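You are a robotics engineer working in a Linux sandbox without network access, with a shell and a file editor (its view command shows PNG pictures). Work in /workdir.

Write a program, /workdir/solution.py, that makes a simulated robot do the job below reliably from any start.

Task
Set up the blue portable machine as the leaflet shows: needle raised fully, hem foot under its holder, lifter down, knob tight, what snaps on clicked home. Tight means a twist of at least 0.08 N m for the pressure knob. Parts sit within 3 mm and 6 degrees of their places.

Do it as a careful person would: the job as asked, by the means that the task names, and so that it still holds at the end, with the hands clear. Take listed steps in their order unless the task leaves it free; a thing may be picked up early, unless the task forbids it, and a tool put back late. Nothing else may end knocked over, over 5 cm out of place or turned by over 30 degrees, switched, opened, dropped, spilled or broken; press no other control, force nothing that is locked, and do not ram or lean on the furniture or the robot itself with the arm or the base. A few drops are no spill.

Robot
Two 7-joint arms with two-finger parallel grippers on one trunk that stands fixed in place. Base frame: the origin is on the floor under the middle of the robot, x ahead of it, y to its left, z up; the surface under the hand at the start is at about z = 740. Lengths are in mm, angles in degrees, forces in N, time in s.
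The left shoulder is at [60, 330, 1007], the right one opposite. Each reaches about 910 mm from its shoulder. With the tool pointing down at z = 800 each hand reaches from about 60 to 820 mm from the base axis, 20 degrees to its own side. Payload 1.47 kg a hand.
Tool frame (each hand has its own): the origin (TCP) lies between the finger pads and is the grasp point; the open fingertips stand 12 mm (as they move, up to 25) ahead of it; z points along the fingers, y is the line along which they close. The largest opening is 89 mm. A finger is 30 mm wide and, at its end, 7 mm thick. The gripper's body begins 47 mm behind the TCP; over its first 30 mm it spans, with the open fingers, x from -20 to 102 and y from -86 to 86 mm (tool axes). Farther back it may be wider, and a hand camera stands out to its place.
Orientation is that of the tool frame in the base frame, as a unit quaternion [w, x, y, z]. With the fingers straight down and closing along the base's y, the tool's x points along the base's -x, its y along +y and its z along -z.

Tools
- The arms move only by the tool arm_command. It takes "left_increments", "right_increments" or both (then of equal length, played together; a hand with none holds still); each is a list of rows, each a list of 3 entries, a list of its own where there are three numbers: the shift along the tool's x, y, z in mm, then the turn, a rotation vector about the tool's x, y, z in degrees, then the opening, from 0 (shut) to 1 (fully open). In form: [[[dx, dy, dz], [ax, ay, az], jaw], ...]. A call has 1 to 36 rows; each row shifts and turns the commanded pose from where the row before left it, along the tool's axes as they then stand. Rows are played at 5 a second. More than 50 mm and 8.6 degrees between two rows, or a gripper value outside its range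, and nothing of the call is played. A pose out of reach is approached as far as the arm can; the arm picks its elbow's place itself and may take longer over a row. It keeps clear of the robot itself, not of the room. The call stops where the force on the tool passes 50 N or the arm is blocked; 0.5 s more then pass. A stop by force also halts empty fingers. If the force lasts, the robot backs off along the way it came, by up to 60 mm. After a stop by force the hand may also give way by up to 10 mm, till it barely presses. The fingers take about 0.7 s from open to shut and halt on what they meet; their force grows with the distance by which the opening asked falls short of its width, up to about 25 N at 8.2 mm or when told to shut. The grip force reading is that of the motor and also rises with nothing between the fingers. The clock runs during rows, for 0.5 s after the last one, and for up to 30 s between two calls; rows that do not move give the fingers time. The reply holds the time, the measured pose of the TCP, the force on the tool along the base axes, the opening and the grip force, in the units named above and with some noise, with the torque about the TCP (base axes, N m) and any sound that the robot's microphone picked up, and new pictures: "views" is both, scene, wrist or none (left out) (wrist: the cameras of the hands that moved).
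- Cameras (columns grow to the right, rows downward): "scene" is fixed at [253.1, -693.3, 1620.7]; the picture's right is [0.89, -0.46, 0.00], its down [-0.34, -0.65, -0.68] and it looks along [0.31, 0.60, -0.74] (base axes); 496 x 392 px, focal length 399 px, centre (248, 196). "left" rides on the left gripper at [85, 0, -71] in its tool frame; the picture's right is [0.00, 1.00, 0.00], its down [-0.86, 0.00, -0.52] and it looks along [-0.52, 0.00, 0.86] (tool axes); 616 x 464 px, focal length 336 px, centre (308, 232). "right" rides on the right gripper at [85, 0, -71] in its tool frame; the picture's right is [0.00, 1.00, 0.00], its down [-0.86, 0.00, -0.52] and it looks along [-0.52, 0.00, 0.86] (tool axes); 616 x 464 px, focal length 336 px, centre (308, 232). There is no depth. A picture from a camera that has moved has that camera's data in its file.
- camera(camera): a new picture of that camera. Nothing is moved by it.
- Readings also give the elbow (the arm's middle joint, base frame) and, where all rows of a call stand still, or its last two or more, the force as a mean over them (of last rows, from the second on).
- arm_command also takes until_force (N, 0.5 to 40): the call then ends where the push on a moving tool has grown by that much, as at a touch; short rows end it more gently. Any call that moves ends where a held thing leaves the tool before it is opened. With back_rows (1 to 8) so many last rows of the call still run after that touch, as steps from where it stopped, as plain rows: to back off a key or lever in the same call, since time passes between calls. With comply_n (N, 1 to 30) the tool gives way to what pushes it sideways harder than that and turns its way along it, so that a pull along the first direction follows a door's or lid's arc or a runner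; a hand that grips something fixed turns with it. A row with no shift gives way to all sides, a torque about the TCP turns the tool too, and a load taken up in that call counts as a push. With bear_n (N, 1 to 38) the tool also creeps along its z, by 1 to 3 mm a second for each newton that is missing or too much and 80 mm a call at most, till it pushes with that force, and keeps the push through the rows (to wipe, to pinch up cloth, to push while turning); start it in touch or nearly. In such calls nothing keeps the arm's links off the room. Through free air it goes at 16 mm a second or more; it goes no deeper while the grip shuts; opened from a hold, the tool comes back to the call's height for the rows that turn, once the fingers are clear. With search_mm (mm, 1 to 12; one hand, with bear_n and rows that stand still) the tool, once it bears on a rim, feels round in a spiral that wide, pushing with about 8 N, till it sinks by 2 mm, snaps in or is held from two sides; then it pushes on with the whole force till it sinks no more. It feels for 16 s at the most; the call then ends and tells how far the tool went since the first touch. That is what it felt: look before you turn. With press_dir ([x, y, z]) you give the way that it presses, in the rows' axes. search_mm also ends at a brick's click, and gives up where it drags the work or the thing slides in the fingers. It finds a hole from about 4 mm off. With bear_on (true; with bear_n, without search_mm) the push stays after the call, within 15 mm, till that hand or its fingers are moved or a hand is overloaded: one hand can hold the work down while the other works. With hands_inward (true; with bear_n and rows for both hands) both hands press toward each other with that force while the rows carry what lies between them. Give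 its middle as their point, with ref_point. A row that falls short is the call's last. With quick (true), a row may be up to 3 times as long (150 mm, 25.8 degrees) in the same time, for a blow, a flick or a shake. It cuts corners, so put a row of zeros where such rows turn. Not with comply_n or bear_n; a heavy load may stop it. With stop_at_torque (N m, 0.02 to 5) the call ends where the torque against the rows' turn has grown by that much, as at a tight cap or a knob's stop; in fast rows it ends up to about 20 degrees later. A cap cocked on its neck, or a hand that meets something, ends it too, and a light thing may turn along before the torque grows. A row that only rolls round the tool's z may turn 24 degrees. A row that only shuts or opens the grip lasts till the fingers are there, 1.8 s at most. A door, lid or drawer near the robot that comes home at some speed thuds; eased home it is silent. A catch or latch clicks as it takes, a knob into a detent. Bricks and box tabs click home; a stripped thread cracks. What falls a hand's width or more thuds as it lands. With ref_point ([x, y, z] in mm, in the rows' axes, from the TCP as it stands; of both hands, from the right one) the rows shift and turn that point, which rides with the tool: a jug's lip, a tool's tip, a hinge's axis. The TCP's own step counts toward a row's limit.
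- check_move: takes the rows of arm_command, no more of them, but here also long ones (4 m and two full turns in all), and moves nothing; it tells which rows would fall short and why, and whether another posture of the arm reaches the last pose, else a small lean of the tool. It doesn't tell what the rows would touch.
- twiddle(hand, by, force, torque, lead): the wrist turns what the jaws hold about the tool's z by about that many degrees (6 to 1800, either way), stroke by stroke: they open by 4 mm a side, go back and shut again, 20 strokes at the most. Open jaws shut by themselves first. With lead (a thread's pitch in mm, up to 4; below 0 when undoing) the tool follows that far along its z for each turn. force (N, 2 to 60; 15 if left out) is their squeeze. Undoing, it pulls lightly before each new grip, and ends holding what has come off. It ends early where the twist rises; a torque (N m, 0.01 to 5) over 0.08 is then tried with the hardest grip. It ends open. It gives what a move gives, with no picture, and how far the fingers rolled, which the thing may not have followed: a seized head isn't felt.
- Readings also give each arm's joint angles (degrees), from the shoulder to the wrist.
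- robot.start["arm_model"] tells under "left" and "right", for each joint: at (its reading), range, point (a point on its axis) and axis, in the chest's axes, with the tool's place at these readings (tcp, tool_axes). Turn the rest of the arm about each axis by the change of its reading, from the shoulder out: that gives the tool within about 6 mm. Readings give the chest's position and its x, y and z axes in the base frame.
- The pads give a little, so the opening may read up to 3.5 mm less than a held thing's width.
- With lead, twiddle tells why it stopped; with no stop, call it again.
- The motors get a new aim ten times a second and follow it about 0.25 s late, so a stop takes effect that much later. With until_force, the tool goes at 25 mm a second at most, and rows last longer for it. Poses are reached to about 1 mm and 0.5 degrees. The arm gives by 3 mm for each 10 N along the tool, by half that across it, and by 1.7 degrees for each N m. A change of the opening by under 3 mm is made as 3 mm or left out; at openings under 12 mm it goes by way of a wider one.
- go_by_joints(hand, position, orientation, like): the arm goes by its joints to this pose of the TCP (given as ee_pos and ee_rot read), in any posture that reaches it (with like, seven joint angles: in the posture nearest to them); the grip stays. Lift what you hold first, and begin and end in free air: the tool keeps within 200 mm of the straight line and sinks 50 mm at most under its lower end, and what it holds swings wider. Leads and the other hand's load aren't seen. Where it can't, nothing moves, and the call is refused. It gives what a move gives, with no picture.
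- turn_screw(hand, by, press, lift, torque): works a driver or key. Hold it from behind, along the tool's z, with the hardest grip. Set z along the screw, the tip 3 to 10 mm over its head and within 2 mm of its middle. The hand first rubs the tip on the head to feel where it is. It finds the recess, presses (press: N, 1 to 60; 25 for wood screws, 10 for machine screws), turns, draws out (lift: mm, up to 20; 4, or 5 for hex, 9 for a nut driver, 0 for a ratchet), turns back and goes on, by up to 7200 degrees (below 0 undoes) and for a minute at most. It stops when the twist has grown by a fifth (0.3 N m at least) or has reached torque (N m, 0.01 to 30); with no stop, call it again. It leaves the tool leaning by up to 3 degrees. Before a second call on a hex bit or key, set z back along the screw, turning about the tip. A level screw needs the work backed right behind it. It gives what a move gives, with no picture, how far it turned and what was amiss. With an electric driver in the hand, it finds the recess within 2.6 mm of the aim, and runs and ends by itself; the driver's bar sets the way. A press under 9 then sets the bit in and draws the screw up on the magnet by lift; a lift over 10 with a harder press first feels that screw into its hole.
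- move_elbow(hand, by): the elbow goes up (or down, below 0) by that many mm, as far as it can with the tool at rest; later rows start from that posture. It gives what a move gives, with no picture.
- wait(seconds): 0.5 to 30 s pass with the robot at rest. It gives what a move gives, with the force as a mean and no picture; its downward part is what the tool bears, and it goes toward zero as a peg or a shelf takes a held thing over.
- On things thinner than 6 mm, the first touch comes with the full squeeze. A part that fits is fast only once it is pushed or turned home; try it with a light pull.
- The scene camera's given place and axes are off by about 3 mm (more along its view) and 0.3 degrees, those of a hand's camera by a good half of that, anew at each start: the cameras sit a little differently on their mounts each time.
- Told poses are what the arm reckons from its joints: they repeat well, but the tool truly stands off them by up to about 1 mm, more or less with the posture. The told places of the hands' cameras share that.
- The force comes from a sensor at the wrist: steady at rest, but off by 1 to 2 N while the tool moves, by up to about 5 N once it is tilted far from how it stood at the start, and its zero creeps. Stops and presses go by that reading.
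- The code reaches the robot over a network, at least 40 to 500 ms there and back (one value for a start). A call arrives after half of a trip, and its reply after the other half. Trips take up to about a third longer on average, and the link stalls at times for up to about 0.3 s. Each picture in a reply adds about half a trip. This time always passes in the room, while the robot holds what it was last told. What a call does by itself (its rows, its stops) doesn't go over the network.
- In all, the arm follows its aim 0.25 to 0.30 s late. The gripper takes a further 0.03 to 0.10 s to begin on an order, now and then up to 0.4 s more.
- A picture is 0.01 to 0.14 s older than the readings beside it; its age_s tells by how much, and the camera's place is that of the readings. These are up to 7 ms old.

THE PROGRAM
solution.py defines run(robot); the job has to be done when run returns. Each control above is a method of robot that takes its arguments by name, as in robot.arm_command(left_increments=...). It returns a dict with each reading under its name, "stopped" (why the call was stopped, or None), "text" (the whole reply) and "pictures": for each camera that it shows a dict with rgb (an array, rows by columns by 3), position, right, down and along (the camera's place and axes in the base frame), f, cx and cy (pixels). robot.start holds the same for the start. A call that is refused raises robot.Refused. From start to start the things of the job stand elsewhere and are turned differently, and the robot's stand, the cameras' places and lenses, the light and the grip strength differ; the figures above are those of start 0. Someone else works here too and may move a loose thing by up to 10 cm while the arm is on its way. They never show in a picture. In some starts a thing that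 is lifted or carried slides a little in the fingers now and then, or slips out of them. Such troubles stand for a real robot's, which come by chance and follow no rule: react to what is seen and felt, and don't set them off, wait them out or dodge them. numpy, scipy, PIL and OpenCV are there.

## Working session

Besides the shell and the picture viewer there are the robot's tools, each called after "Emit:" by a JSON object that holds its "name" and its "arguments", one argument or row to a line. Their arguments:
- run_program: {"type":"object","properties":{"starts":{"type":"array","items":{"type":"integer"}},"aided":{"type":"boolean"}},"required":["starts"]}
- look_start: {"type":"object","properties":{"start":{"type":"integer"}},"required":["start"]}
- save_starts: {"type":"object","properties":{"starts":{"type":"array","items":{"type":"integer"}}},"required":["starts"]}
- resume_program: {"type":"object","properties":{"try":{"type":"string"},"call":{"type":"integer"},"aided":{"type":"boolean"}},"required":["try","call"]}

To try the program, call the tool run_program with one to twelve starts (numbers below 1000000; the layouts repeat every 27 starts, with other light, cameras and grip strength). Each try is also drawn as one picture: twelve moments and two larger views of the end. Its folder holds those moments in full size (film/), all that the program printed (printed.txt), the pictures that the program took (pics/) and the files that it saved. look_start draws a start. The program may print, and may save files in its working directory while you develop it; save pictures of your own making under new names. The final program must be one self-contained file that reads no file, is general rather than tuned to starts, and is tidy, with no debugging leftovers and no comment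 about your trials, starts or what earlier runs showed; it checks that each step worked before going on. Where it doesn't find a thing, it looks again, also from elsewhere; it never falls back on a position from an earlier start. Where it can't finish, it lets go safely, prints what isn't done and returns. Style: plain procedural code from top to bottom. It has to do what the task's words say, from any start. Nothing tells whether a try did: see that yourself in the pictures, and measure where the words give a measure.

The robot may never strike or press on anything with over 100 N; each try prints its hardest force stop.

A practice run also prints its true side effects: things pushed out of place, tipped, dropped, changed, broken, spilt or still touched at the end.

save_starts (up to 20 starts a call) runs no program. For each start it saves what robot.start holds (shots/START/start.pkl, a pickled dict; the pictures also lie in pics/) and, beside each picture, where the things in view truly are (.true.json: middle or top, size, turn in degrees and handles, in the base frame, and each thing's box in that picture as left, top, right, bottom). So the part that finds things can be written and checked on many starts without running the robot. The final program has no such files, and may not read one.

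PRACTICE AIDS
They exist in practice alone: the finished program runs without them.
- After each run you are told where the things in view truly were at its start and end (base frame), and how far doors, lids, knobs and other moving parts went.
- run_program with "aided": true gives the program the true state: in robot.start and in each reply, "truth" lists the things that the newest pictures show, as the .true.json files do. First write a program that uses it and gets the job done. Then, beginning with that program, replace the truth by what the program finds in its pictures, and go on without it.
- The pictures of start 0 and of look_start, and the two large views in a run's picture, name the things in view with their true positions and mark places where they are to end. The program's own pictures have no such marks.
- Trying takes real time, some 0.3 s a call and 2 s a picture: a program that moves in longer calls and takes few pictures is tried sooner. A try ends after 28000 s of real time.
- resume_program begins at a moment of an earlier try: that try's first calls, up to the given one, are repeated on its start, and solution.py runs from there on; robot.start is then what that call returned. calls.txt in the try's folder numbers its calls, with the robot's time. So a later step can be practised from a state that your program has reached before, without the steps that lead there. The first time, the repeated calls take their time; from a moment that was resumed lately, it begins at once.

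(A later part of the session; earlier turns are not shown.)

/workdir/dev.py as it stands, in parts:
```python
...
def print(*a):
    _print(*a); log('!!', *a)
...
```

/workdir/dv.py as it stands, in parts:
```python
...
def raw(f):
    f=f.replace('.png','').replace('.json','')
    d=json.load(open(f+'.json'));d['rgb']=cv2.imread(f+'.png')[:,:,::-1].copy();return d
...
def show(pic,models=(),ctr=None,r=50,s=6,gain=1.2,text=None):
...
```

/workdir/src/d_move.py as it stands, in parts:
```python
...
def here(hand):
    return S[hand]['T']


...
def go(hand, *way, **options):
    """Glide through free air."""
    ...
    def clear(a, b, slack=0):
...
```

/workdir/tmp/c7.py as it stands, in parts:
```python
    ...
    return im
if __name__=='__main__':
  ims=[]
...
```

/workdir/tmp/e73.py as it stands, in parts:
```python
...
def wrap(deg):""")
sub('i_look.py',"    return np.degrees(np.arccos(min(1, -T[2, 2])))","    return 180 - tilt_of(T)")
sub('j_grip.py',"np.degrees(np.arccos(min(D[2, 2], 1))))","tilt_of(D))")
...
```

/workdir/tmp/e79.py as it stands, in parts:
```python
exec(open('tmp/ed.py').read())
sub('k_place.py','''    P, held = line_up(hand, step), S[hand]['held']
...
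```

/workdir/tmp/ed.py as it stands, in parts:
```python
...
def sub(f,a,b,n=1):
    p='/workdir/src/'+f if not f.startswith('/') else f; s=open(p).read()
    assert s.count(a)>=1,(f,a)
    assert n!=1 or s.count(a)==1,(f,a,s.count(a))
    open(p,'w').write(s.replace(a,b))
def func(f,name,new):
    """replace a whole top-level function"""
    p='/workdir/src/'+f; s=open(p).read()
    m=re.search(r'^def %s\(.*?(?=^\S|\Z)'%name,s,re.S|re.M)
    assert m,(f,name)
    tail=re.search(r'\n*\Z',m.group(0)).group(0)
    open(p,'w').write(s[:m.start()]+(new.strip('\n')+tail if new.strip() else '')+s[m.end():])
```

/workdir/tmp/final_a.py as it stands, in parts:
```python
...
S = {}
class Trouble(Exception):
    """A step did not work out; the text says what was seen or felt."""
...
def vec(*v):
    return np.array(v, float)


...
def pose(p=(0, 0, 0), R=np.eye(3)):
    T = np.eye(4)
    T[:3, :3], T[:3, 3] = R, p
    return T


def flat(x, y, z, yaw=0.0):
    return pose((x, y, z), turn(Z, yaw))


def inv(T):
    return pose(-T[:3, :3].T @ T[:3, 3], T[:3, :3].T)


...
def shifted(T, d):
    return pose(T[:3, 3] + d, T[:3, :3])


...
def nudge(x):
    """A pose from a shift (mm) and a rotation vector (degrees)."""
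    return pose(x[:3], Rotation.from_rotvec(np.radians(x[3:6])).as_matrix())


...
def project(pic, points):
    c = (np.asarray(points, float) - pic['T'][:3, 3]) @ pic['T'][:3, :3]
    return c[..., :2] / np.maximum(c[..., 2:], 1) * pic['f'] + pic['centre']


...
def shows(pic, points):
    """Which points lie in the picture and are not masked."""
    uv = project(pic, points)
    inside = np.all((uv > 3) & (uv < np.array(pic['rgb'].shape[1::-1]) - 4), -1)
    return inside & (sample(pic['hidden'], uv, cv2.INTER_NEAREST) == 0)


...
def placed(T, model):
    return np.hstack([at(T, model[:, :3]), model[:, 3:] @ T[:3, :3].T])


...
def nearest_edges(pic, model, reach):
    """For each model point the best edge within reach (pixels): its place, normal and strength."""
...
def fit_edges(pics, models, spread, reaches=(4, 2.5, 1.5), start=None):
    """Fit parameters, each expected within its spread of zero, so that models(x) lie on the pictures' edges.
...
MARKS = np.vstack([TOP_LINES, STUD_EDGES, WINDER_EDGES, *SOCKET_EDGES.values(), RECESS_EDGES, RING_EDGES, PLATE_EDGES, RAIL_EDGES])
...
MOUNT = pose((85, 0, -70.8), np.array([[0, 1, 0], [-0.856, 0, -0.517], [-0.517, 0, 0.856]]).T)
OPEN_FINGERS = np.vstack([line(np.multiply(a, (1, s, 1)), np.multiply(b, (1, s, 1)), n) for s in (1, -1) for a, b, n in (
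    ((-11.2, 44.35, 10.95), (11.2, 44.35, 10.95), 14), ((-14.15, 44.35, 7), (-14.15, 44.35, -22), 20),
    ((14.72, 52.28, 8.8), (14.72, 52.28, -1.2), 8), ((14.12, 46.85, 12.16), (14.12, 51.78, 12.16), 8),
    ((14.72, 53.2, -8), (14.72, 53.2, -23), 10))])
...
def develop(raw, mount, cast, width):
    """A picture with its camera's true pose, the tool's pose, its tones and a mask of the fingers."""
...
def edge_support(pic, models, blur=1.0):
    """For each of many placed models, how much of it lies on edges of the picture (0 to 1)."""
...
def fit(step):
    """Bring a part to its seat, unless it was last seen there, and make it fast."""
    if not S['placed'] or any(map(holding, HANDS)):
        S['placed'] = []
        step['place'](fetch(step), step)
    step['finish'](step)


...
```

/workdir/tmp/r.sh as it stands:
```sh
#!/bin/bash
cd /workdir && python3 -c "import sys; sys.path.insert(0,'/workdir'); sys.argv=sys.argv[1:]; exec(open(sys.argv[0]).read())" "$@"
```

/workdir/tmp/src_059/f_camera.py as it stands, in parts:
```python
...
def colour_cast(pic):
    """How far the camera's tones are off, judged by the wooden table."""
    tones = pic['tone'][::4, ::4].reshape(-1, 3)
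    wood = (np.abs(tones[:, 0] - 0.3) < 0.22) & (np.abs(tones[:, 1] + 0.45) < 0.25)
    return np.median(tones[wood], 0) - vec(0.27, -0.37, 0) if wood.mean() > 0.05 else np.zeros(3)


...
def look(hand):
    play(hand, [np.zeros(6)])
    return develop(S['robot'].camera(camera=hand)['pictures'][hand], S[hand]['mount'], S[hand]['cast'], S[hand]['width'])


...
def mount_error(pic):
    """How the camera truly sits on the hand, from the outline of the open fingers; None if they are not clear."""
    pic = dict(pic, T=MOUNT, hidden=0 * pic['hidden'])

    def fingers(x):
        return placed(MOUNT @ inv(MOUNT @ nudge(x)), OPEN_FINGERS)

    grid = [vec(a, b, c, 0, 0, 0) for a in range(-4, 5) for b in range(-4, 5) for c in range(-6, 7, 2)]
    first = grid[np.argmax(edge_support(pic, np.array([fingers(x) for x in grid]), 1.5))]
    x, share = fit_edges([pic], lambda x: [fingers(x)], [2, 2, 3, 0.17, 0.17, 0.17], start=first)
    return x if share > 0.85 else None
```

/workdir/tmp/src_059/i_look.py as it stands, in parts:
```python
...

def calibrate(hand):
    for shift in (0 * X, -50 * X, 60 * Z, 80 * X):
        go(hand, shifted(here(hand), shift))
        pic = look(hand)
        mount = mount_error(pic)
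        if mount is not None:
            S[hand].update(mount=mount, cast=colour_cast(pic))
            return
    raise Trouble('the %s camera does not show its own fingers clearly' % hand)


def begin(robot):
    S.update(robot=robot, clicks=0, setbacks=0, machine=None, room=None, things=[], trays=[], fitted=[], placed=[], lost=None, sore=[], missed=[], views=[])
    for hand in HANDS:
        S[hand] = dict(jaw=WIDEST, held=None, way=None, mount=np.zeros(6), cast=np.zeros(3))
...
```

View /workdir/tmp/o.png

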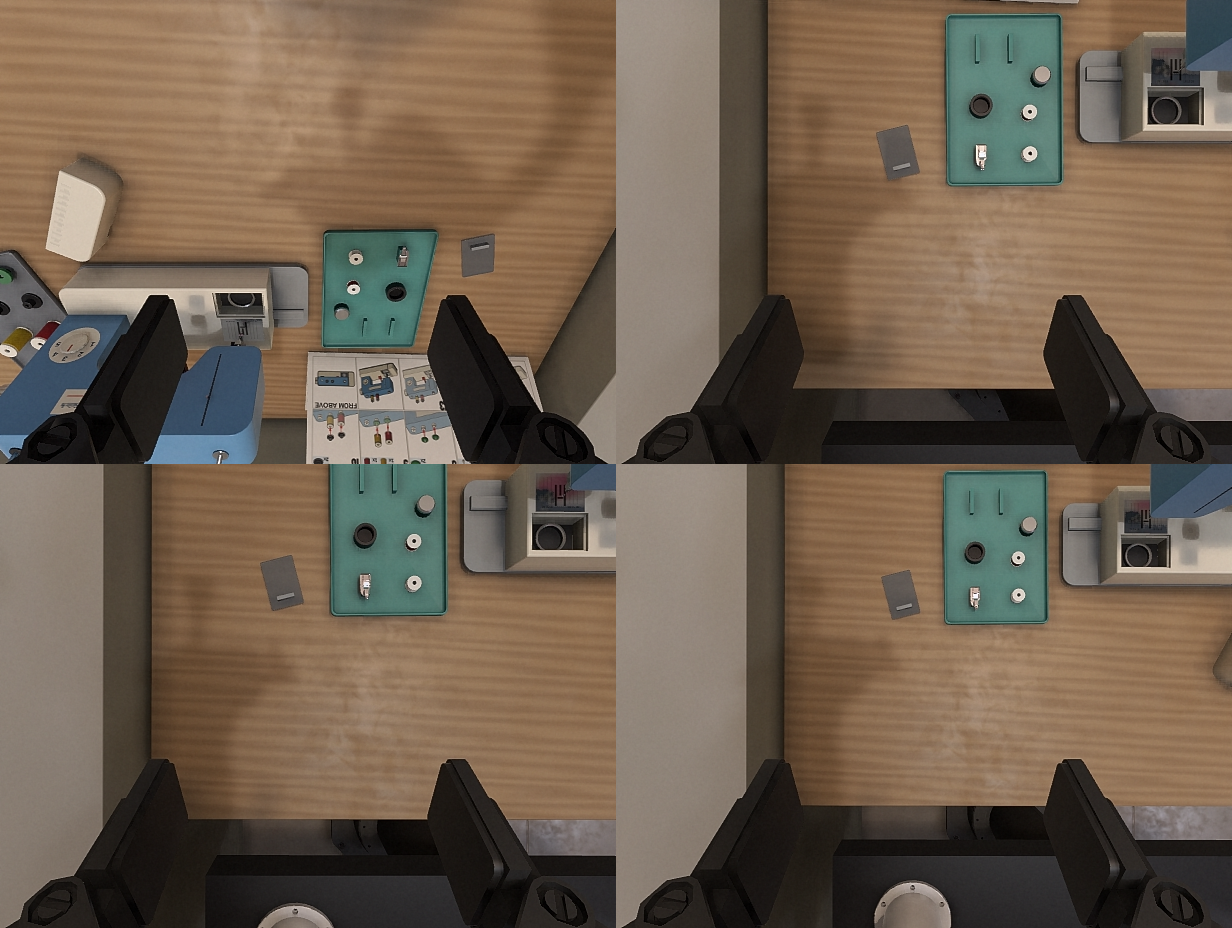

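```bash
cd /workdir && cat > tmp/t73.py <<'EOF'
from dv import *
def mfit(pic):
    pic = dict(pic, T=MOUNT, hidden=0 * pic['hidden'])
    def fingers(x):
        return placed(MOUNT @ inv(MOUNT @ nudge(x)), OPEN_FINGERS)
    grid = [vec(a, b, c, 0, 0, 0) for a in range(-4, 5) for b in range(-4, 5) for c in range(-6, 7, 2)]
    first = grid[np.argmax(edge_support(pic, np.array([fingers(x) for x in grid]), 1.5))]
    x, share = fit_edges([pic], lambda x: [fingers(x)], [2, 2, 3, 0.17, 0.17, 0.17], start=first)
    return x, share, fingers(x), pic, first
if __name__=='__main__':
  ims=[]
  for f in sorted(glob.glob('runs/060_start99/pics/*left.png')):
    p=develop(raw(f),np.zeros(6),np.zeros(3),88.7); x,s,m,q,first=mfit(p); print(f,x,round(s,2),first)
    ims.append(show(q,[m],r=None,s=2,gain=2)[520:,:])
  cv2.imwrite('tmp/o.png',np.vstack([ims[1],ims[4]]))
  for d in sorted(glob.glob('runs/060_*')+glob.glob('runs/057_*')):
    out=[]
    for f in sorted(glob.glob(d+'/pics/0[012]*t.png'))[2:5]:
        p=develop(raw(f),np.zeros(6),np.zeros(3),88.7); x,s,m,q,first=mfit(p); out.append('%s %.2f'%(os.path.basename(f)[:5],s))
    print(d,out)
EOF
tmp/r.sh tmp/t73.py
```

```text
runs/060_start99/pics/000_left.png [ 0.13 -3.11 -4.35  0.05  0.01 -0.  ] 0.83 [ 0. -3. -4.  0.  0.  0.]
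runs/060_start99/pics/005_left.png [ 0.19 -3.08 -4.34  0.05 -0.03 -0.04] 0.8 [ 0. -3. -4.  0.  0.  0.]
runs/060_start99/pics/008_left.png [ 0.15 -3.1  -4.34  0.04 -0.01 -0.03] 0.76 [ 0. -3. -4.  0.  0.  0.]
runs/060_start99/pics/011_left.png [ 0.15 -3.14 -4.36  0.03 -0.01 -0.02] 0.78 [ 0. -3. -4.  0.  0.  0.]
runs/060_start99/pics/015_left.png [ 0.17 -3.13 -4.37  0.04 -0.02 -0.01] 0.82 [ 0. -3. -4.  0.  0.  0.]
runs/057_start75 ['005_l 0.97', '010_r 0.98', '013_r 0.97']
runs/057_start76 ['005_l 1.00', '010_r 0.93', '013_r 0.93']
runs/057_start77 ['005_l 0.98', '010_r 0.98', '013_r 0.97']
runs/057_start79 ['005_l 0.92', '010_r 0.97', '014_r 1.00']
runs/057_start80 ['005_l 1.00', '010_r 1.00', '014_r 0.99']
runs/057_start81 ['005_l 0.97', '010_r 0.98', '013_r 1.00']
runs/057_start82 ['005_l 0.99', '010_r 0.97', '013_r 0.97']
runs/057_start83 ['005_l 0.94', '010_r 1.00', '014_r 1.00']
runs/057_start85 ['005_l 0.99', '010_r 0.99', '013_r 1.00']
runs/057_start86 ['005_l 0.99', '010_r 1.00', '013_r 1.00']
runs/057_start87 ['005_l 0.97', '010_r 0.98', '013_r 1.00']
runs/057_start88 ['005_l 1.00', '010_r 0.91', '013_r 0.92']
runs/060_start100 ['005_l 0.97', '010_r 0.99', '013_r 0.99']
runs/060_start89 ['005_l 0.98', '010_r 0.99', '013_r 0.99']
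runs/060_start90 ['005_l 0.96', '010_r 0.99', '014_r 0.97']
runs/060_start91 ['005_l 0.99', '010_r 0.99', '013_r 0.99']
runs/060_start92 ['005_l 1.00', '010_r 0.99', '013_r 0.96']
runs/060_start93 ['005_l 1.00', '010_r 1.00', '014_r 1.00']
runs/060_start94 ['005_l 0.99', '010_r 1.00', '013_r 1.00']
runs/060_start95 ['005_l 1.00', '010_r 0.97', '013_r 0.99']
runs/060_start96 ['005_l 1.00', '010_r 1.00', '013_r 1.00']
runs/060_start97 ['005_l 1.00', '010_r 0.98', '013_r 0.99']
runs/060_start98 ['005_l 0.98', '010_r 0.92', '014_r 0.84']
runs/060_start99 ['005_l 0.80', '008_l 0.76', '011_l 0.78']
```

View /workdir/tmp/o.png

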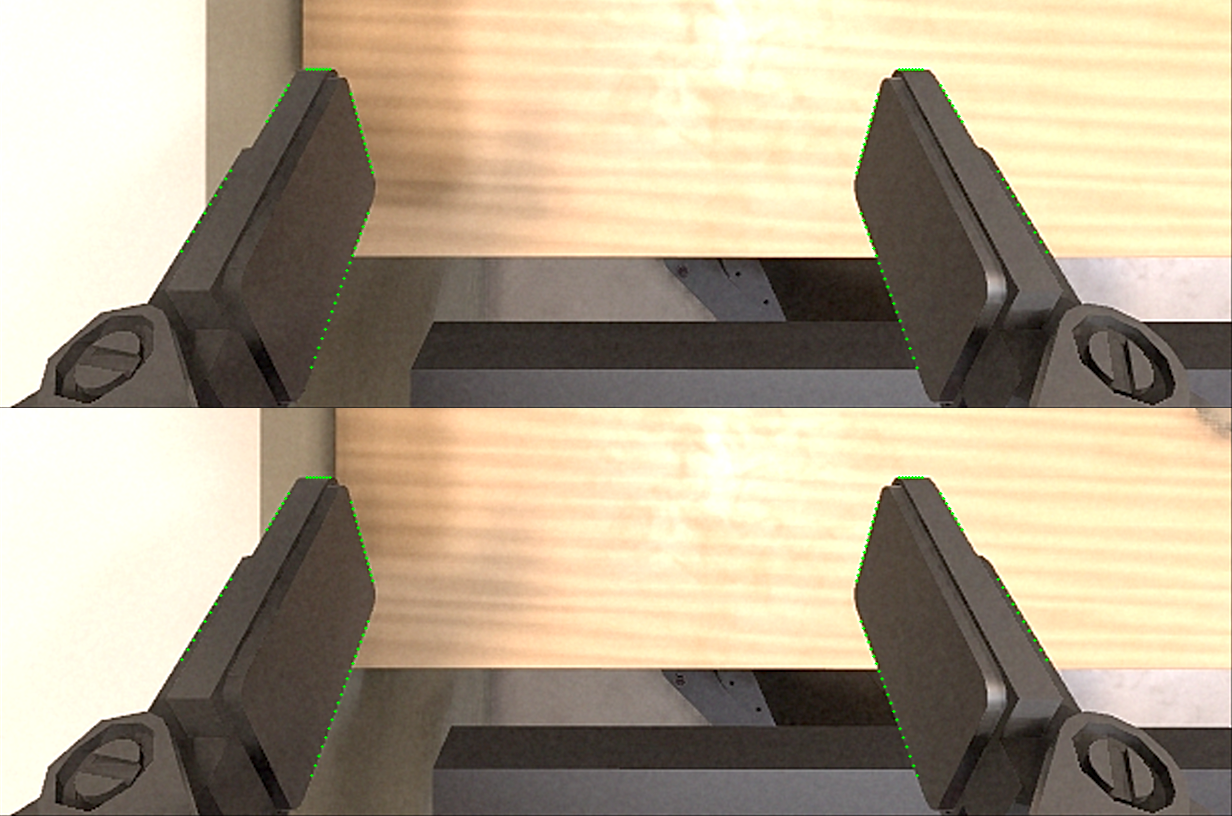

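```bash
cd /workdir && cat > tmp/t74.py <<'EOF'
exec(open('tmp/t73.py').read().split("if __name__")[0])
for f in ['runs/060_start99/pics/015_left.png','runs/060_start99/pics/000_left.png','runs/057_start79/pics/005_left.png','runs/057_start88/pics/010_right.png','runs/060_start98/pics/010_right.png','runs/060_start96/pics/005_left.png']:
    p=develop(raw(f),np.zeros(6),np.zeros(3),88.7); x,s,m,q,first=mfit(p)
    uv,n,st=nearest_edges(q,m,2.5); r=np.sum((project(q,m[:,:3])-uv)*n,1)
    idx=np.cumsum([0]+[14,20,8,8,10]*2)
    print(f[5:],x,round(s,2),raw(f)['f']); print('   ',' | '.join('%.1f %.1f %.1f'%(r[a],np.median(r[a:b]),r[b-1]) for a,b in zip(idx,idx[1:])))
    def fingers(x): return placed(MOUNT @ inv(MOUNT @ nudge(x)), OPEN_FINGERS)
    x2,s2=fit_edges([q], lambda x: [fingers(x)], [2, 2, 3, 1,1,1], start=x); print('    loose',x2,round(s2,2))
EOF
tmp/r.sh tmp/t74.py
```

```text
060_start99/pics/015_left.png [ 0.17 -3.13 -4.37  0.04 -0.02 -0.01] 0.82 336.3
    0.0 0.0 0.1 | -0.2 -0.3 -0.3 | 0.1 0.1 0.1 | -0.1 0.0 0.0 | 1.2 1.3 1.4 | -0.1 -0.1 -0.1 | 0.1 0.1 0.3 | -0.0 -0.1 -0.1 | 0.2 0.1 0.1 | -0.8 -1.0 -1.3
    loose [ 0.05 -1.35 -4.91  0.96  0.03 -0.  ] 0.93
060_start99/pics/000_left.png [ 0.13 -3.11 -4.35  0.05  0.01 -0.  ] 0.83 336.3
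    0.1 0.0 0.1 | -0.5 -0.2 -0.2 | 0.1 0.1 0.0 | -0.1 -0.0 -0.0 | 1.1 1.2 1.3 | -0.0 0.0 0.0 | 0.0 0.1 0.2 | 0.2 0.1 0.0 | -0.0 -0.0 -0.0 | -0.9 -1.1 -1.3
    loose [ 0.01 -1.42 -4.89  0.93  0.05 -0.01] 0.99
057_start79/pics/005_left.png [ 0.21 -1.13 -2.56  0.04 -0.03 -0.07] 0.92 336.3
    -0.0 -0.0 0.1 | 0.3 -0.5 -0.6 | -0.4 -0.4 -0.4 | -0.2 -0.1 -0.1 | 0.2 0.2 0.1 | -0.2 -0.1 0.1 | -0.1 0.2 0.2 | 0.1 0.1 0.0 | 0.1 0.0 -0.0 | -0.0 -0.2 -0.4
    loose [ 0.25 -0.79 -2.71  0.23 -0.05 -0.08] 0.92
057_start88/pics/010_right.png [ 1.4   0.6   6.3  -0.08  0.05  0.03] 0.91 336.3
    -0.1 -0.1 0.0 | 0.0 0.1 0.1 | -0.0 0.1 0.2 | 0.0 0.1 0.1 | -0.7 -0.5 -0.2 | 0.1 0.1 0.1 | 0.0 0.0 0.1 | -0.3 -0.5 -0.6 | -0.0 -0.2 -0.3 | 1.1 1.0 1.0
    loose [ 0.8  -0.3   6.62 -0.61  0.33 -0.03] 1.0
060_start98/pics/010_right.png [ 0.1   1.3   4.12 -0.09  0.05  0.06] 0.92 336.3
    -0.2 -0.2 -0.2 | 0.3 0.1 -0.0 | -0.3 -0.1 -0.1 | 0.1 0.2 0.3 | -1.3 -1.2 -1.1 | 0.2 0.2 0.0 | -0.2 0.1 -0.3 | -0.4 -0.4 -0.4 | -0.0 -0.4 -0.3 | 0.6 0.4 0.3
    loose [ 0.23  0.22  4.54 -0.73 -0.    0.07] 0.94
060_start96/pics/005_left.png [ 1.84  0.27  0.79 -0.03  0.11 -0.04] 1.0 336.3
    -0.0 -0.0 0.1 | -0.1 -0.2 -0.6 | 0.1 0.1 0.1 | -0.1 -0.1 -0.0 | 0.3 0.5 0.6 | -0.0 0.0 0.0 | -0.0 -0.0 0.0 | -0.3 -0.4 -0.4 | 0.2 -0.1 -0.1 | 0.8 0.6 0.5
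    loose [ 0.91  0.13  0.84 -0.11  0.5  -0.15] 0.98
```

```bash
cd /workdir && python3 - <<'EOF'
exec(open('tmp/ed.py').read())
sub('f_camera.py','''    """How the camera truly sits on the hand, from the outline of the open fingers; None if they are not clear."""''','''    """How the camera truly sits on the hand, from the outline of the open fingers, and how well that fits."""''')
sub('f_camera.py','''    x, share = fit_edges([pic], lambda x: [fingers(x)], [2, 2, 3, 0.17, 0.17, 0.17], start=first)
    return x if share > 0.85 else None
''','''    return fit_edges([pic], lambda x: [fingers(x)], [2, 2, 3, 0.17, 0.17, 0.17], start=first)
''')
sub('f_camera.py','''    grid = [vec(a, b, c, 0, 0, 0) for a in range(-4, 5) for b in range(-4, 5) for c in range(-6, 7, 2)]''','''    grid = [vec(a, b, c, 0, 0, 0) for a in range(-6, 7) for b in range(-6, 7) for c in range(-10, 11, 2)]''')
func('i_look.py','calibrate','''def calibrate(hand):
    """Learn how the hand's camera sits and what colour cast it has, from the clearest of a few pictures."""
    fits = []
    for shift in (0 * X, 80 * X, 60 * Z, -50 * X):
        go(hand, shifted(here(hand), shift))
        pic = look(hand)
        fits.append((*mount_error(pic), colour_cast(pic)))
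        if fits[-1][1] > 0.85:
            break
    mount, share, cast = max(fits, key=lambda fit: fit[1])
    if share < 0.5:
        raise Trouble('the %s camera does not show its own fingers clearly' % hand)
    S[hand].update(mount=mount, cast=cast)
''')
EOF
grep -n "def calibrate" -B3 -A18 src/i_look.py; grep -n "mount_error\|calibrate" dev.py dv.py; cat tmp/ed.py
```

```text
34-    return look(begin_at(options, 'a place to look from')['hand'])
35-
36-
37:def calibrate(hand):
38-    """Learn how the hand's camera sits and what colour cast it has, from the clearest of a few pictures."""
39-    fits = []
40-    for shift in (0 * X, 80 * X, 60 * Z, -50 * X):
41-        go(hand, shifted(here(hand), shift))
42-        pic = look(hand)
43-        fits.append((*mount_error(pic), colour_cast(pic)))
44-        if fits[-1][1] > 0.85:
45-            break
46-    mount, share, cast = max(fits, key=lambda fit: fit[1])
47-    if share < 0.5:
48-        raise Trouble('the %s camera does not show its own fingers clearly' % hand)
49-    S[hand].update(mount=mount, cast=cast)
50-
51-
52-def begin(robot):
53-    S.update(robot=robot, clicks=0, setbacks=0, machine=None, room=None, things=[], trays=[], fitted=[], placed=[], lost=None, sore=[], missed=[], views=[])
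54-    for hand in HANDS:
55-        S[hand] = dict(jaw=WIDEST, held=None, way=None, mount=np.zeros(6), cast=np.zeros(3))
dev.py:83:calibrate = wrapped(calibrate, lambda r, t, h: (log('mount', h, S[h]['mount'].tolist()), log('cast', h, S[h]['cast'].tolist())))
import re,sys
def sub(f,a,b,n=1):
    p='/workdir/src/'+f if not f.startswith('/') else f; s=open(p).read()
    assert s.count(a)>=1,(f,a)
    assert n!=1 or s.count(a)==1,(f,a,s.count(a))
    open(p,'w').write(s.replace(a,b))
def func(f,name,new):
    """replace a whole top-level function"""
    p='/workdir/src/'+f; s=open(p).read()
    m=re.search(r'^def %s\(.*?(?=^\S|\Z)'%name,s,re.S|re.M)
    assert m,(f,name)
    tail=re.search(r'\n*\Z',m.group(0)).group(0)
    open(p,'w').write(s[:m.start()]+(new.strip('\n')+tail if new.strip() else '')+s[m.end():])
```

View /workdir/runs/060_start100/film.png

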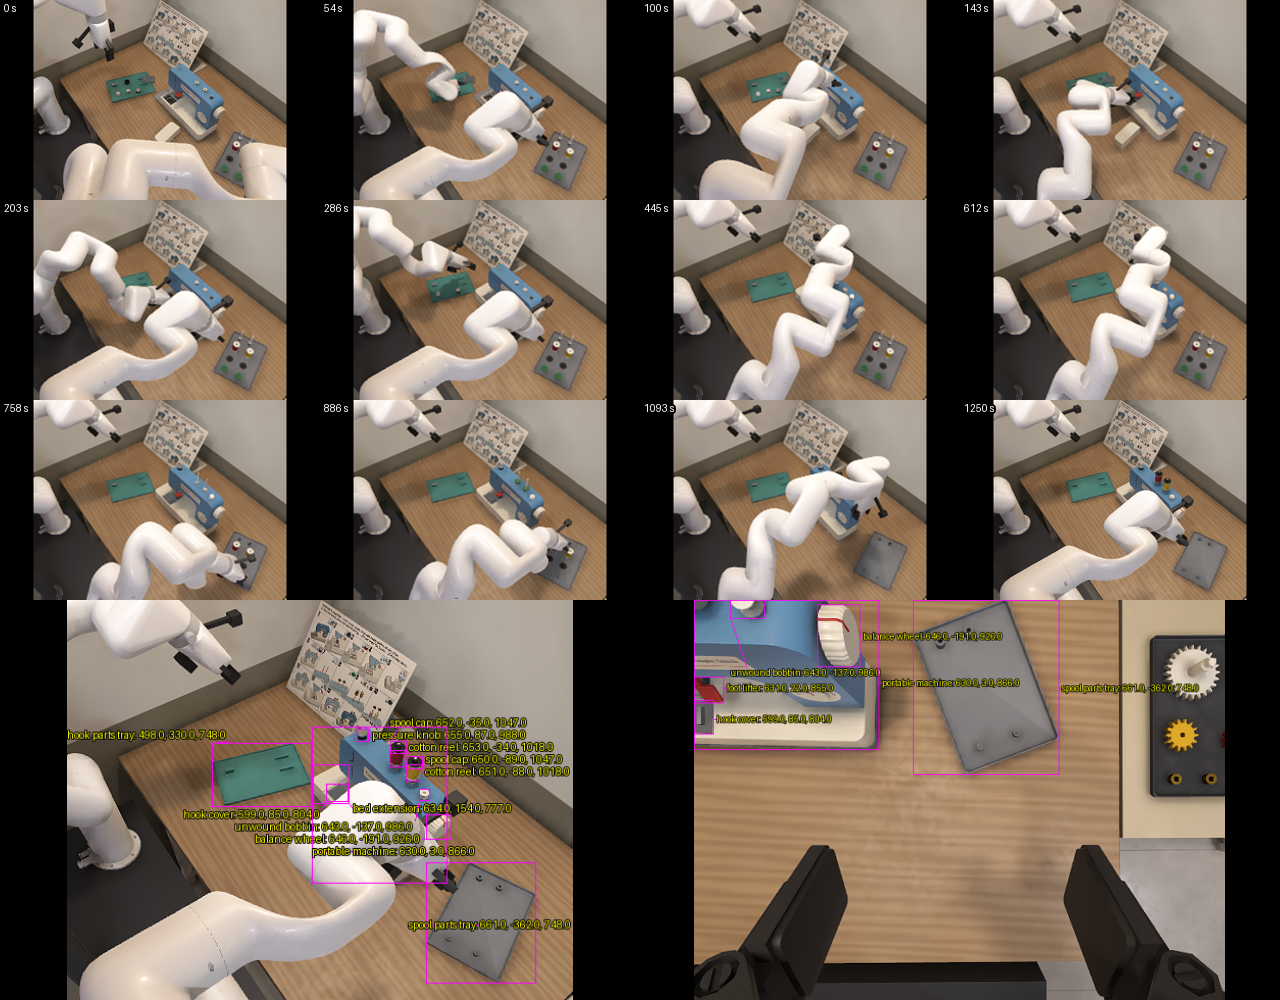

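```bash
cd /workdir && cat > tmp/t75.py <<'EOF'
from dv import *
import sys
d=sys.argv[1]; M0=flat(float(sys.argv[2]),float(sys.argv[3]),740)
S.update(fitted=[],machine=M0)
fs=sorted([f for f in glob.glob(d+'/pics/*t.png') if not os.path.basename(f).startswith('000_')],key=lambda f:int(os.path.basename(f).split('_')[0]))
mt={}
for f in fs:
    h='left' if 'left' in os.path.basename(f) else 'right'
    if h not in mt:
        mt[h]=mount_error(develop(raw(f),np.zeros(6),np.zeros(3),88.7))[0]; continue
    p=develop(raw(f),mt[h],np.zeros(3),30)
    m=placed(M0,MARKS); vis=shows(p,m[:,:3])&(np.linalg.norm(m[:,:3]-p['T'][:3,3],axis=1)<260)
    if vis.sum()<120: continue
    marks=MARKS[vis]; c=marks[:,:3].mean(0)
    model=lambda x: placed(M0@pose(c)@flat(*x)@pose(-c),marks)
    grid=[vec(x,y,0,0) for x in np.arange(-9,9.1,0.75) for y in np.arange(-6,6.1,0.75)]
    sup=edge_support(p,np.array([model(x) for x in grid]))
    x,s=fit_edges([p],lambda x:[model(x)],(3,3,0.6,1.5),(3,2,1.5),grid[np.argmax(sup)])
    if s>0.35: print(os.path.basename(f),c.round(),x.round(1),round(s,2))
EOF
tmp/r.sh tmp/t75.py runs/060_start100 592.6 85.4
```

```text
052_left.png [29. 17. 48.] [-0.4  0.1 -0.3  0. ] 0.78
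056_left.png [36. 23. 45.] [-0.2  0.2 -0.5  0.1] 0.47
072_left.png [28. 15. 49.] [-0.5  0.1  0.2  0.1] 0.75
111_right.png [30. 18. 47.] [ 0.9 -0.3  0.2 -0. ] 0.76
115_right.png [36. 23. 44.] [ 1.  -0.5 -0.2  0. ] 0.4
125_right.png [30. 18. 48.] [ 1.  -0.3  0.4 -0. ] 0.79
157_left.png [22.  3. 56.] [-0.3  0.4  0.3  0.1] 0.76
170_left.png [22.  3. 55.] [-0.2  0.6  0.3  0. ] 0.67
179_left.png [22.  2. 56.] [-0.   0.4  0.1  0. ] 0.69
204_left.png [29. 19. 47.] [-0.2  0.8 -0.2 -0.1] 0.47
207_left.png [42. 26. 45.] [-0.3  0.3 -0.  -0. ] 0.37
219_left.png [29. 19. 47.] [-0.5  0.4 -0.3 -0.1] 0.5
234_left.png [29. 19. 47.] [-0.5  0.7  0.1 -0.1] 0.54
264_left.png [  61. -164.  242.] [-0.3  0.8 -0.6 -0.1] 0.88
279_left.png [  61. -162.  243.] [-0.3  0.5  0.1 -0.2] 0.72
475_right.png [  58. -119.  242.] [ 0.9  0.8  0.2 -0.1] 0.75
478_right.png [ 63. -83. 241.] [ 1.1 -5.4  0.2 -0.1] 0.49
492_right.png [  58. -118.  242.] [ 1.2  0.7  0.3 -0.1] 0.71
514_right.png [  57. -135.  243.] [ 0.9  0.8  0.5 -0.1] 0.78
517_right.png [  57. -105.  242.] [ 1.1  0.5  0.2 -0.2] 0.55
534_right.png [  57. -135.  243.] [ 0.8  0.6  0.6 -0.2] 0.73
557_right.png [  56. -132.  242.] [ 0.9  0.7  0.4 -0.1] 0.61
560_right.png [  61. -140.  242.] [ 1.2  0.2 -0.2 -0.1] 0.51
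575_right.png [  56. -133.  242.] [ 1.1  0.4  0.1 -0.1] 0.55
598_right.png [  57. -149.  243.] [ 1.1  1.9  0.1 -0. ] 0.46
620_right.png [  57. -150.  243.] [ 3.2  5.2  0.  -1.3] 0.44
646_right.png [  57. -139.  244.] [ 3.6  4.2 -0.  -1.3] 0.38
649_right.png [  60. -150.  242.] [ 2.8 -1.7 -0.1 -1.3] 0.37
663_right.png [  57. -139.  244.] [ 3.9  2.9 -0.3 -1.2] 0.36
730_right.png [ 60. -83. 241.] [ 5.  -1.7  0.1 -0.9] 0.37
745_right.png [  58. -145.  241.] [ 3.3 -2.6  0.2 -1.5] 0.52
767_right.png [  57. -149.  244.] [ 2.7 -5.3  0.1 -1.4] 0.42
789_right.png [  57. -148.  244.] [ 3.2 -4.5 -0.2 -1.3] 0.44
860_left.png [15. -1. 57.] [ 5.3 -0.6 -0.1 -1.4] 0.71
878_left.png [36. 23. 45.] [ 6.4 -1.5 -0.2 -0.3] 0.41
907_right.png [  48. -100.  229.] [ 3.8 -1.6  0.4 -1.4] 0.57
```

```bash
cd /workdir && sed -n 590,624p runs/060_start100/calls.txt | tr '\n' ';'; echo; ls runs/060_start100/pics | grep png | sort -n | awk -F_ '$1>570 && $1<670' | tr '\n' ' '; python3 - <<'EOF'
import cv2,glob,numpy as np,os
fs=sorted([f for f in glob.glob('/workdir/runs/060_start100/pics/*t.png') if 595<int(os.path.basename(f).split('_')[0])<650],key=lambda f:int(os.path.basename(f).split('_')[0]))
ims=[cv2.putText(cv2.imread(f),os.path.basename(f),(5,20),0,0.6,(0,255,255),1) for f in fs[:4]]
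cv2.imwrite('/workdir/tmp/o.png',np.vstack([np.hstack(ims[:2]),np.hstack(ims[2:4])]))
EOF
```

```text
590 907.2 s arm_command;591 908.0 s arm_command;592 908.1 s camera;593 908.9 s arm_command;594 910.3 s arm_command;595 911.3 s arm_command;596 912.3 s arm_command;597 913.3 s arm_command;598 914.3 s arm_command;599 915.3 s arm_command;600 920.3 s arm_command;601 921.1 s arm_command;602 922.3 s arm_command;603 924.7 s arm_command;604 925.9 s arm_command;605 926.8 s arm_command;606 926.8 s camera;607 928.9 s go_by_joints;608 931.2 s go_by_joints;609 932.3 s go_by_joints;610 933.7 s arm_command;611 934.5 s arm_command;612 934.5 s camera;613 937.3 s arm_command;614 938.1 s arm_command;615 938.2 s camera;616 939.0 s arm_command;617 941.2 s arm_command;618 942.2 s arm_command;619 943.2 s arm_command;620 944.2 s arm_command;621 945.2 s arm_command;622 946.2 s arm_command;623 947.6 s arm_command;624 950.0 s arm_command;
575_right.png 582_right.png 585_right.png 598_right.png 601_right.png 620_right.png 626_right.png 630_right.png 646_right.png 649_right.png 663_right.png 
```

View /workdir/tmp/o.png

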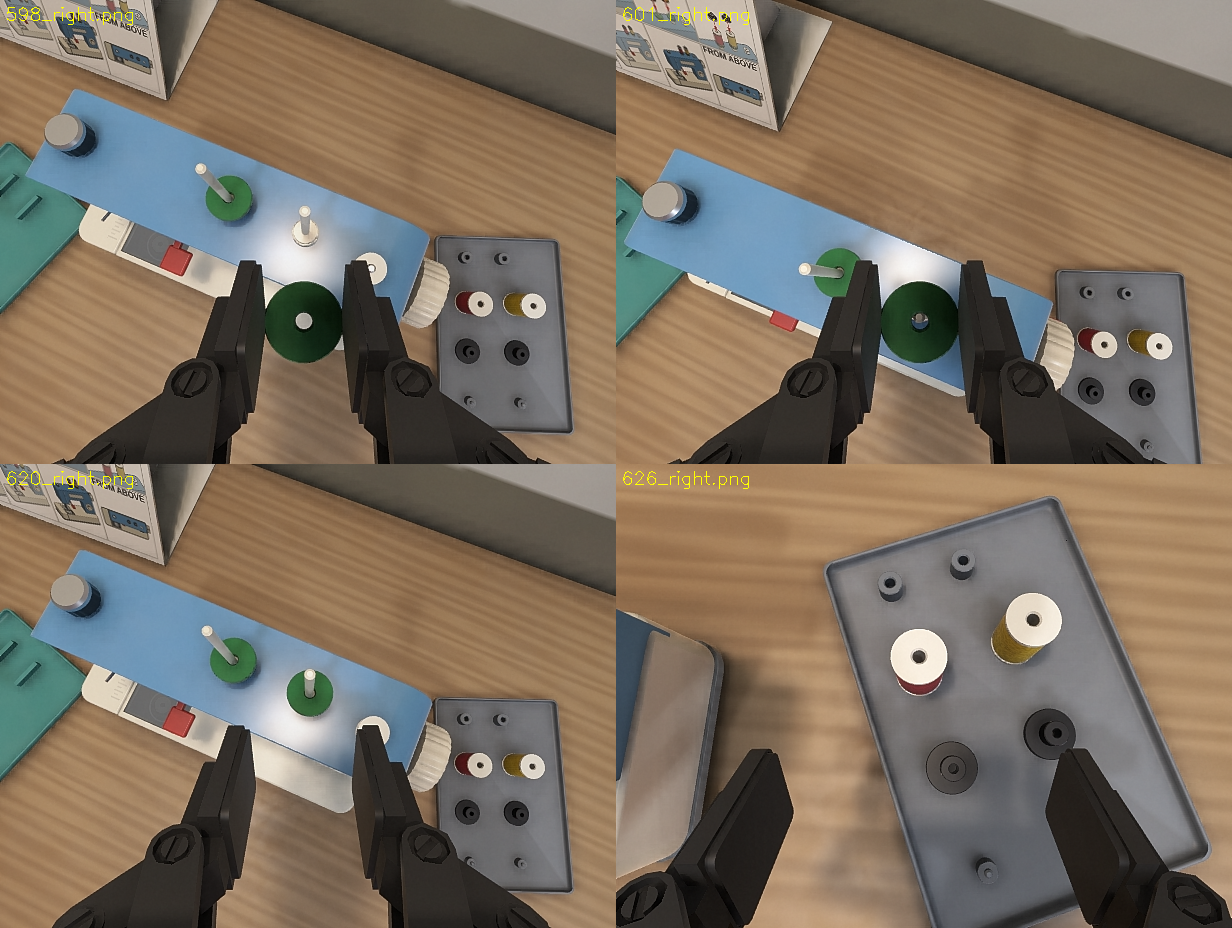

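```bash
cd /workdir && python3 - <<'EOF'
import cv2,glob,numpy as np,os
def last(d,n):
    return sorted([f for f in glob.glob(d+'/pics/*t.png')],key=lambda f:int(os.path.basename(f).split('_')[0]))[-n:]
fs=last('runs/060_start89',2)
ims=[cv2.imread(f) for f in fs]
for s in (89,93):
    im=cv2.imread('runs/060_start%d/film.png'%s)[600:1000,30:646]
    ims.append(cv2.copyMakeBorder(im,0,64,0,0,cv2.BORDER_CONSTANT))
cv2.imwrite('/workdir/tmp/o.png',np.vstack([np.hstack(ims[:2]),np.hstack(ims[2:4])]))
EOF
```

```text
(no output)
```

View /workdir/tmp/o.png

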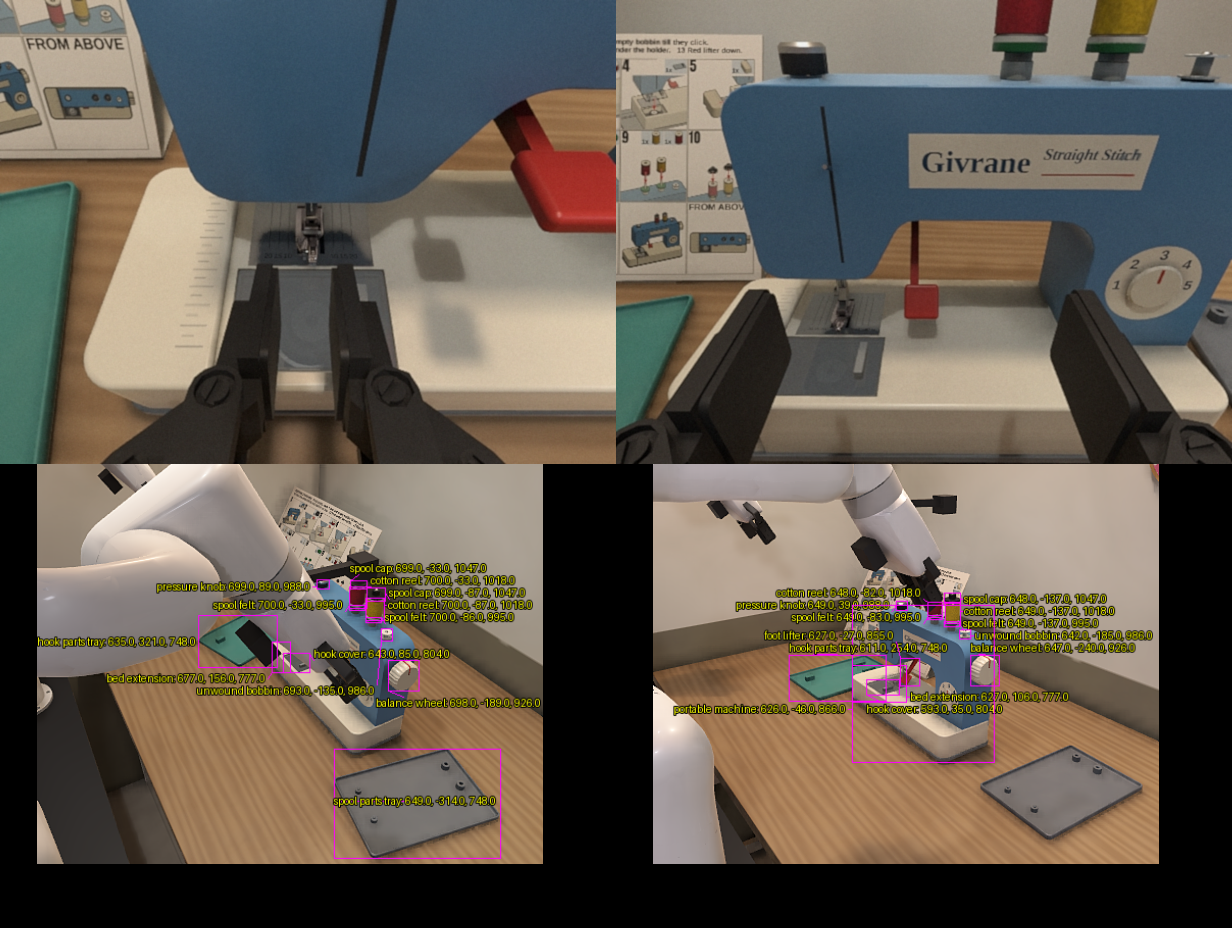

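Emit:
{"name": "save_starts", "arguments": {
  "starts": [200,201,202,203,204,205,206,207,208,209,210,211,212,213,214,215,216,217,218,219]
}}

```text
shots/200: start.pkl, pics/000_scene.true.json, pics/000_right.true.json, pics/000_left.true.json
shots/201: start.pkl, pics/000_scene.true.json, pics/000_right.true.json, pics/000_left.true.json
shots/202: start.pkl, pics/000_scene.true.json, pics/000_right.true.json, pics/000_left.true.json
shots/203: start.pkl, pics/000_scene.true.json, pics/000_right.true.json, pics/000_left.true.json
shots/204: start.pkl, pics/000_scene.true.json, pics/000_right.true.json, pics/000_left.true.json
shots/205: start.pkl, pics/000_scene.true.json, pics/000_right.true.json, pics/000_left.true.json
shots/206: start.pkl, pics/000_scene.true.json, pics/000_right.true.json, pics/000_left.true.json
shots/207: start.pkl, pics/000_scene.true.json, pics/000_right.true.json, pics/000_left.true.json
shots/208: start.pkl, pics/000_scene.true.json, pics/000_right.true.json, pics/000_left.true.json
shots/209: start.pkl, pics/000_scene.true.json, pics/000_right.true.json, pics/000_left.true.json
shots/210: start.pkl, pics/000_scene.true.json, pics/000_right.true.json, pics/000_left.true.json
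shots/211: start.pkl, pics/000_scene.true.json, pics/000_right.true.json, pics/000_left.true.json
shots/212: start.pkl, pics/000_scene.true.json, pics/000_right.true.json, pics/000_left.true.json
shots/213: start.pkl, pics/000_scene.true.json, pics/000_right.true.json, pics/000_left.true.json
shots/214: start.pkl, pics/000_scene.true.json, pics/000_right.true.json, pics/000_left.true.json
shots/215: start.pkl, pics/000_scene.true.json, pics/000_right.true.json, pics/000_left.true.json
shots/216: start.pkl, pics/000_scene.true.json, pics/000_right.true.json, pics/000_left.true.json
shots/217: start.pkl, pics/000_scene.true.json, pics/000_right.true.json, pics/000_left.true.json
shots/218: start.pkl, pics/000_scene.true.json, pics/000_right.true.json, pics/000_left.true.json
shots/219: start.pkl, pics/000_scene.true.json, pics/000_right.true.json, pics/000_left.true.json
```

```bash
cd /workdir; ls shots | sort -n | tr '\n' ' '; ls shots/200 shots/200/pics
```

```text
0 1 2 3 4 5 6 7 8 9 10 11 12 13 14 15 16 17 18 19 200 201 202 203 204 205 206 207 208 209 210 211 212 213 214 215 216 217 218 219 shots/200:
pics
start.pkl

shots/200/pics:
000_left.json
000_left.png
000_left.true.json
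000_right.json
000_right.png
000_right.true.json
000_scene.json
000_scene.png
000_scene.true.json
```

Emit:
{"name": "save_starts", "arguments": {
  "starts": [220,221,222,223,224,225,226,227,228,229,230,231,232,233,234,235,236,237,238,239]
}}

```text
shots/220: start.pkl, pics/000_scene.true.json, pics/000_right.true.json, pics/000_left.true.json
shots/221: start.pkl, pics/000_scene.true.json, pics/000_right.true.json, pics/000_left.true.json
shots/222: start.pkl, pics/000_scene.true.json, pics/000_right.true.json, pics/000_left.true.json
shots/223: start.pkl, pics/000_scene.true.json, pics/000_right.true.json, pics/000_left.true.json
shots/224: start.pkl, pics/000_scene.true.json, pics/000_right.true.json, pics/000_left.true.json
shots/225: start.pkl, pics/000_scene.true.json, pics/000_right.true.json, pics/000_left.true.json
shots/226: start.pkl, pics/000_scene.true.json, pics/000_right.true.json, pics/000_left.true.json
shots/227: start.pkl, pics/000_scene.true.json, pics/000_right.true.json, pics/000_left.true.json
shots/228: start.pkl, pics/000_scene.true.json, pics/000_right.true.json, pics/000_left.true.json
shots/229: start.pkl, pics/000_scene.true.json, pics/000_right.true.json, pics/000_left.true.json
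shots/230: start.pkl, pics/000_scene.true.json, pics/000_right.true.json, pics/000_left.true.json
shots/231: start.pkl, pics/000_scene.true.json, pics/000_right.true.json, pics/000_left.true.json
shots/232: start.pkl, pics/000_scene.true.json, pics/000_right.true.json, pics/000_left.true.json
shots/233: start.pkl, pics/000_scene.true.json, pics/000_right.true.json, pics/000_left.true.json
shots/234: start.pkl, pics/000_scene.true.json, pics/000_right.true.json, pics/000_left.true.json
shots/235: start.pkl, pics/000_scene.true.json, pics/000_right.true.json, pics/000_left.true.json
shots/236: start.pkl, pics/000_scene.true.json, pics/000_right.true.json, pics/000_left.true.json
shots/237: start.pkl, pics/000_scene.true.json, pics/000_right.true.json, pics/000_left.true.json
shots/238: start.pkl, pics/000_scene.true.json, pics/000_right.true.json, pics/000_left.true.json
shots/239: start.pkl, pics/000_scene.true.json, pics/000_right.true.json, pics/000_left.true.json
```

Emit:
{"name": "save_starts", "arguments": {
  "starts": [240,241,242,243,244,245,246,247,248,249,250,251,252,253,254,255,256,257,258,259]
}}

```text
shots/240: start.pkl, pics/000_scene.true.json, pics/000_right.true.json, pics/000_left.true.json
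shots/241: start.pkl, pics/000_scene.true.json, pics/000_right.true.json, pics/000_left.true.json
shots/242: start.pkl, pics/000_scene.true.json, pics/000_right.true.json, pics/000_left.true.json
shots/243: start.pkl, pics/000_scene.true.json, pics/000_right.true.json, pics/000_left.true.json
shots/244: start.pkl, pics/000_scene.true.json, pics/000_right.true.json, pics/000_left.true.json
shots/245: start.pkl, pics/000_scene.true.json, pics/000_right.true.json, pics/000_left.true.json
shots/246: start.pkl, pics/000_scene.true.json, pics/000_right.true.json, pics/000_left.true.json
shots/247: start.pkl, pics/000_scene.true.json, pics/000_right.true.json, pics/000_left.true.json
shots/248: start.pkl, pics/000_scene.true.json, pics/000_right.true.json, pics/000_left.true.json
shots/249: start.pkl, pics/000_scene.true.json, pics/000_right.true.json, pics/000_left.true.json
shots/250: start.pkl, pics/000_scene.true.json, pics/000_right.true.json, pics/000_left.true.json
shots/251: start.pkl, pics/000_scene.true.json, pics/000_right.true.json, pics/000_left.true.json
shots/252: start.pkl, pics/000_scene.true.json, pics/000_right.true.json, pics/000_left.true.json
shots/253: start.pkl, pics/000_scene.true.json, pics/000_right.true.json, pics/000_left.true.json
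shots/254: start.pkl, pics/000_scene.true.json, pics/000_right.true.json, pics/000_left.true.json
shots/255: start.pkl, pics/000_scene.true.json, pics/000_right.true.json, pics/000_left.true.json
shots/256: start.pkl, pics/000_scene.true.json, pics/000_right.true.json, pics/000_left.true.json
shots/257: start.pkl, pics/000_scene.true.json, pics/000_right.true.json, pics/000_left.true.json
shots/258: start.pkl, pics/000_scene.true.json, pics/000_right.true.json, pics/000_left.true.json
shots/259: start.pkl, pics/000_scene.true.json, pics/000_right.true.json, pics/000_left.true.json
```

Emit:
{"name": "save_starts", "arguments": {
  "starts": [260,261,262,263,264,265,266,267,268,269,270,271,272,273,274,275,276,277,278,279]
}}

```text
shots/260: start.pkl, pics/000_scene.true.json, pics/000_right.true.json, pics/000_left.true.json
shots/261: start.pkl, pics/000_scene.true.json, pics/000_right.true.json, pics/000_left.true.json
shots/262: start.pkl, pics/000_scene.true.json, pics/000_right.true.json, pics/000_left.true.json
shots/263: start.pkl, pics/000_scene.true.json, pics/000_right.true.json, pics/000_left.true.json
shots/264: start.pkl, pics/000_scene.true.json, pics/000_right.true.json, pics/000_left.true.json
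shots/265: start.pkl, pics/000_scene.true.json, pics/000_right.true.json, pics/000_left.true.json
shots/266: start.pkl, pics/000_scene.true.json, pics/000_right.true.json, pics/000_left.true.json
shots/267: start.pkl, pics/000_scene.true.json, pics/000_right.true.json, pics/000_left.true.json
shots/268: start.pkl, pics/000_scene.true.json, pics/000_right.true.json, pics/000_left.true.json
shots/269: start.pkl, pics/000_scene.true.json, pics/000_right.true.json, pics/000_left.true.json
shots/270: start.pkl, pics/000_scene.true.json, pics/000_right.true.json, pics/000_left.true.json
shots/271: start.pkl, pics/000_scene.true.json, pics/000_right.true.json, pics/000_left.true.json
shots/272: start.pkl, pics/000_scene.true.json, pics/000_right.true.json, pics/000_left.true.json
shots/273: start.pkl, pics/000_scene.true.json, pics/000_right.true.json, pics/000_left.true.json
shots/274: start.pkl, pics/000_scene.true.json, pics/000_right.true.json, pics/000_left.true.json
shots/275: start.pkl, pics/000_scene.true.json, pics/000_right.true.json, pics/000_left.true.json
shots/276: start.pkl, pics/000_scene.true.json, pics/000_right.true.json, pics/000_left.true.json
shots/277: start.pkl, pics/000_scene.true.json, pics/000_right.true.json, pics/000_left.true.json
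shots/278: start.pkl, pics/000_scene.true.json, pics/000_right.true.json, pics/000_left.true.json
shots/279: start.pkl, pics/000_scene.true.json, pics/000_right.true.json, pics/000_left.true.json
```

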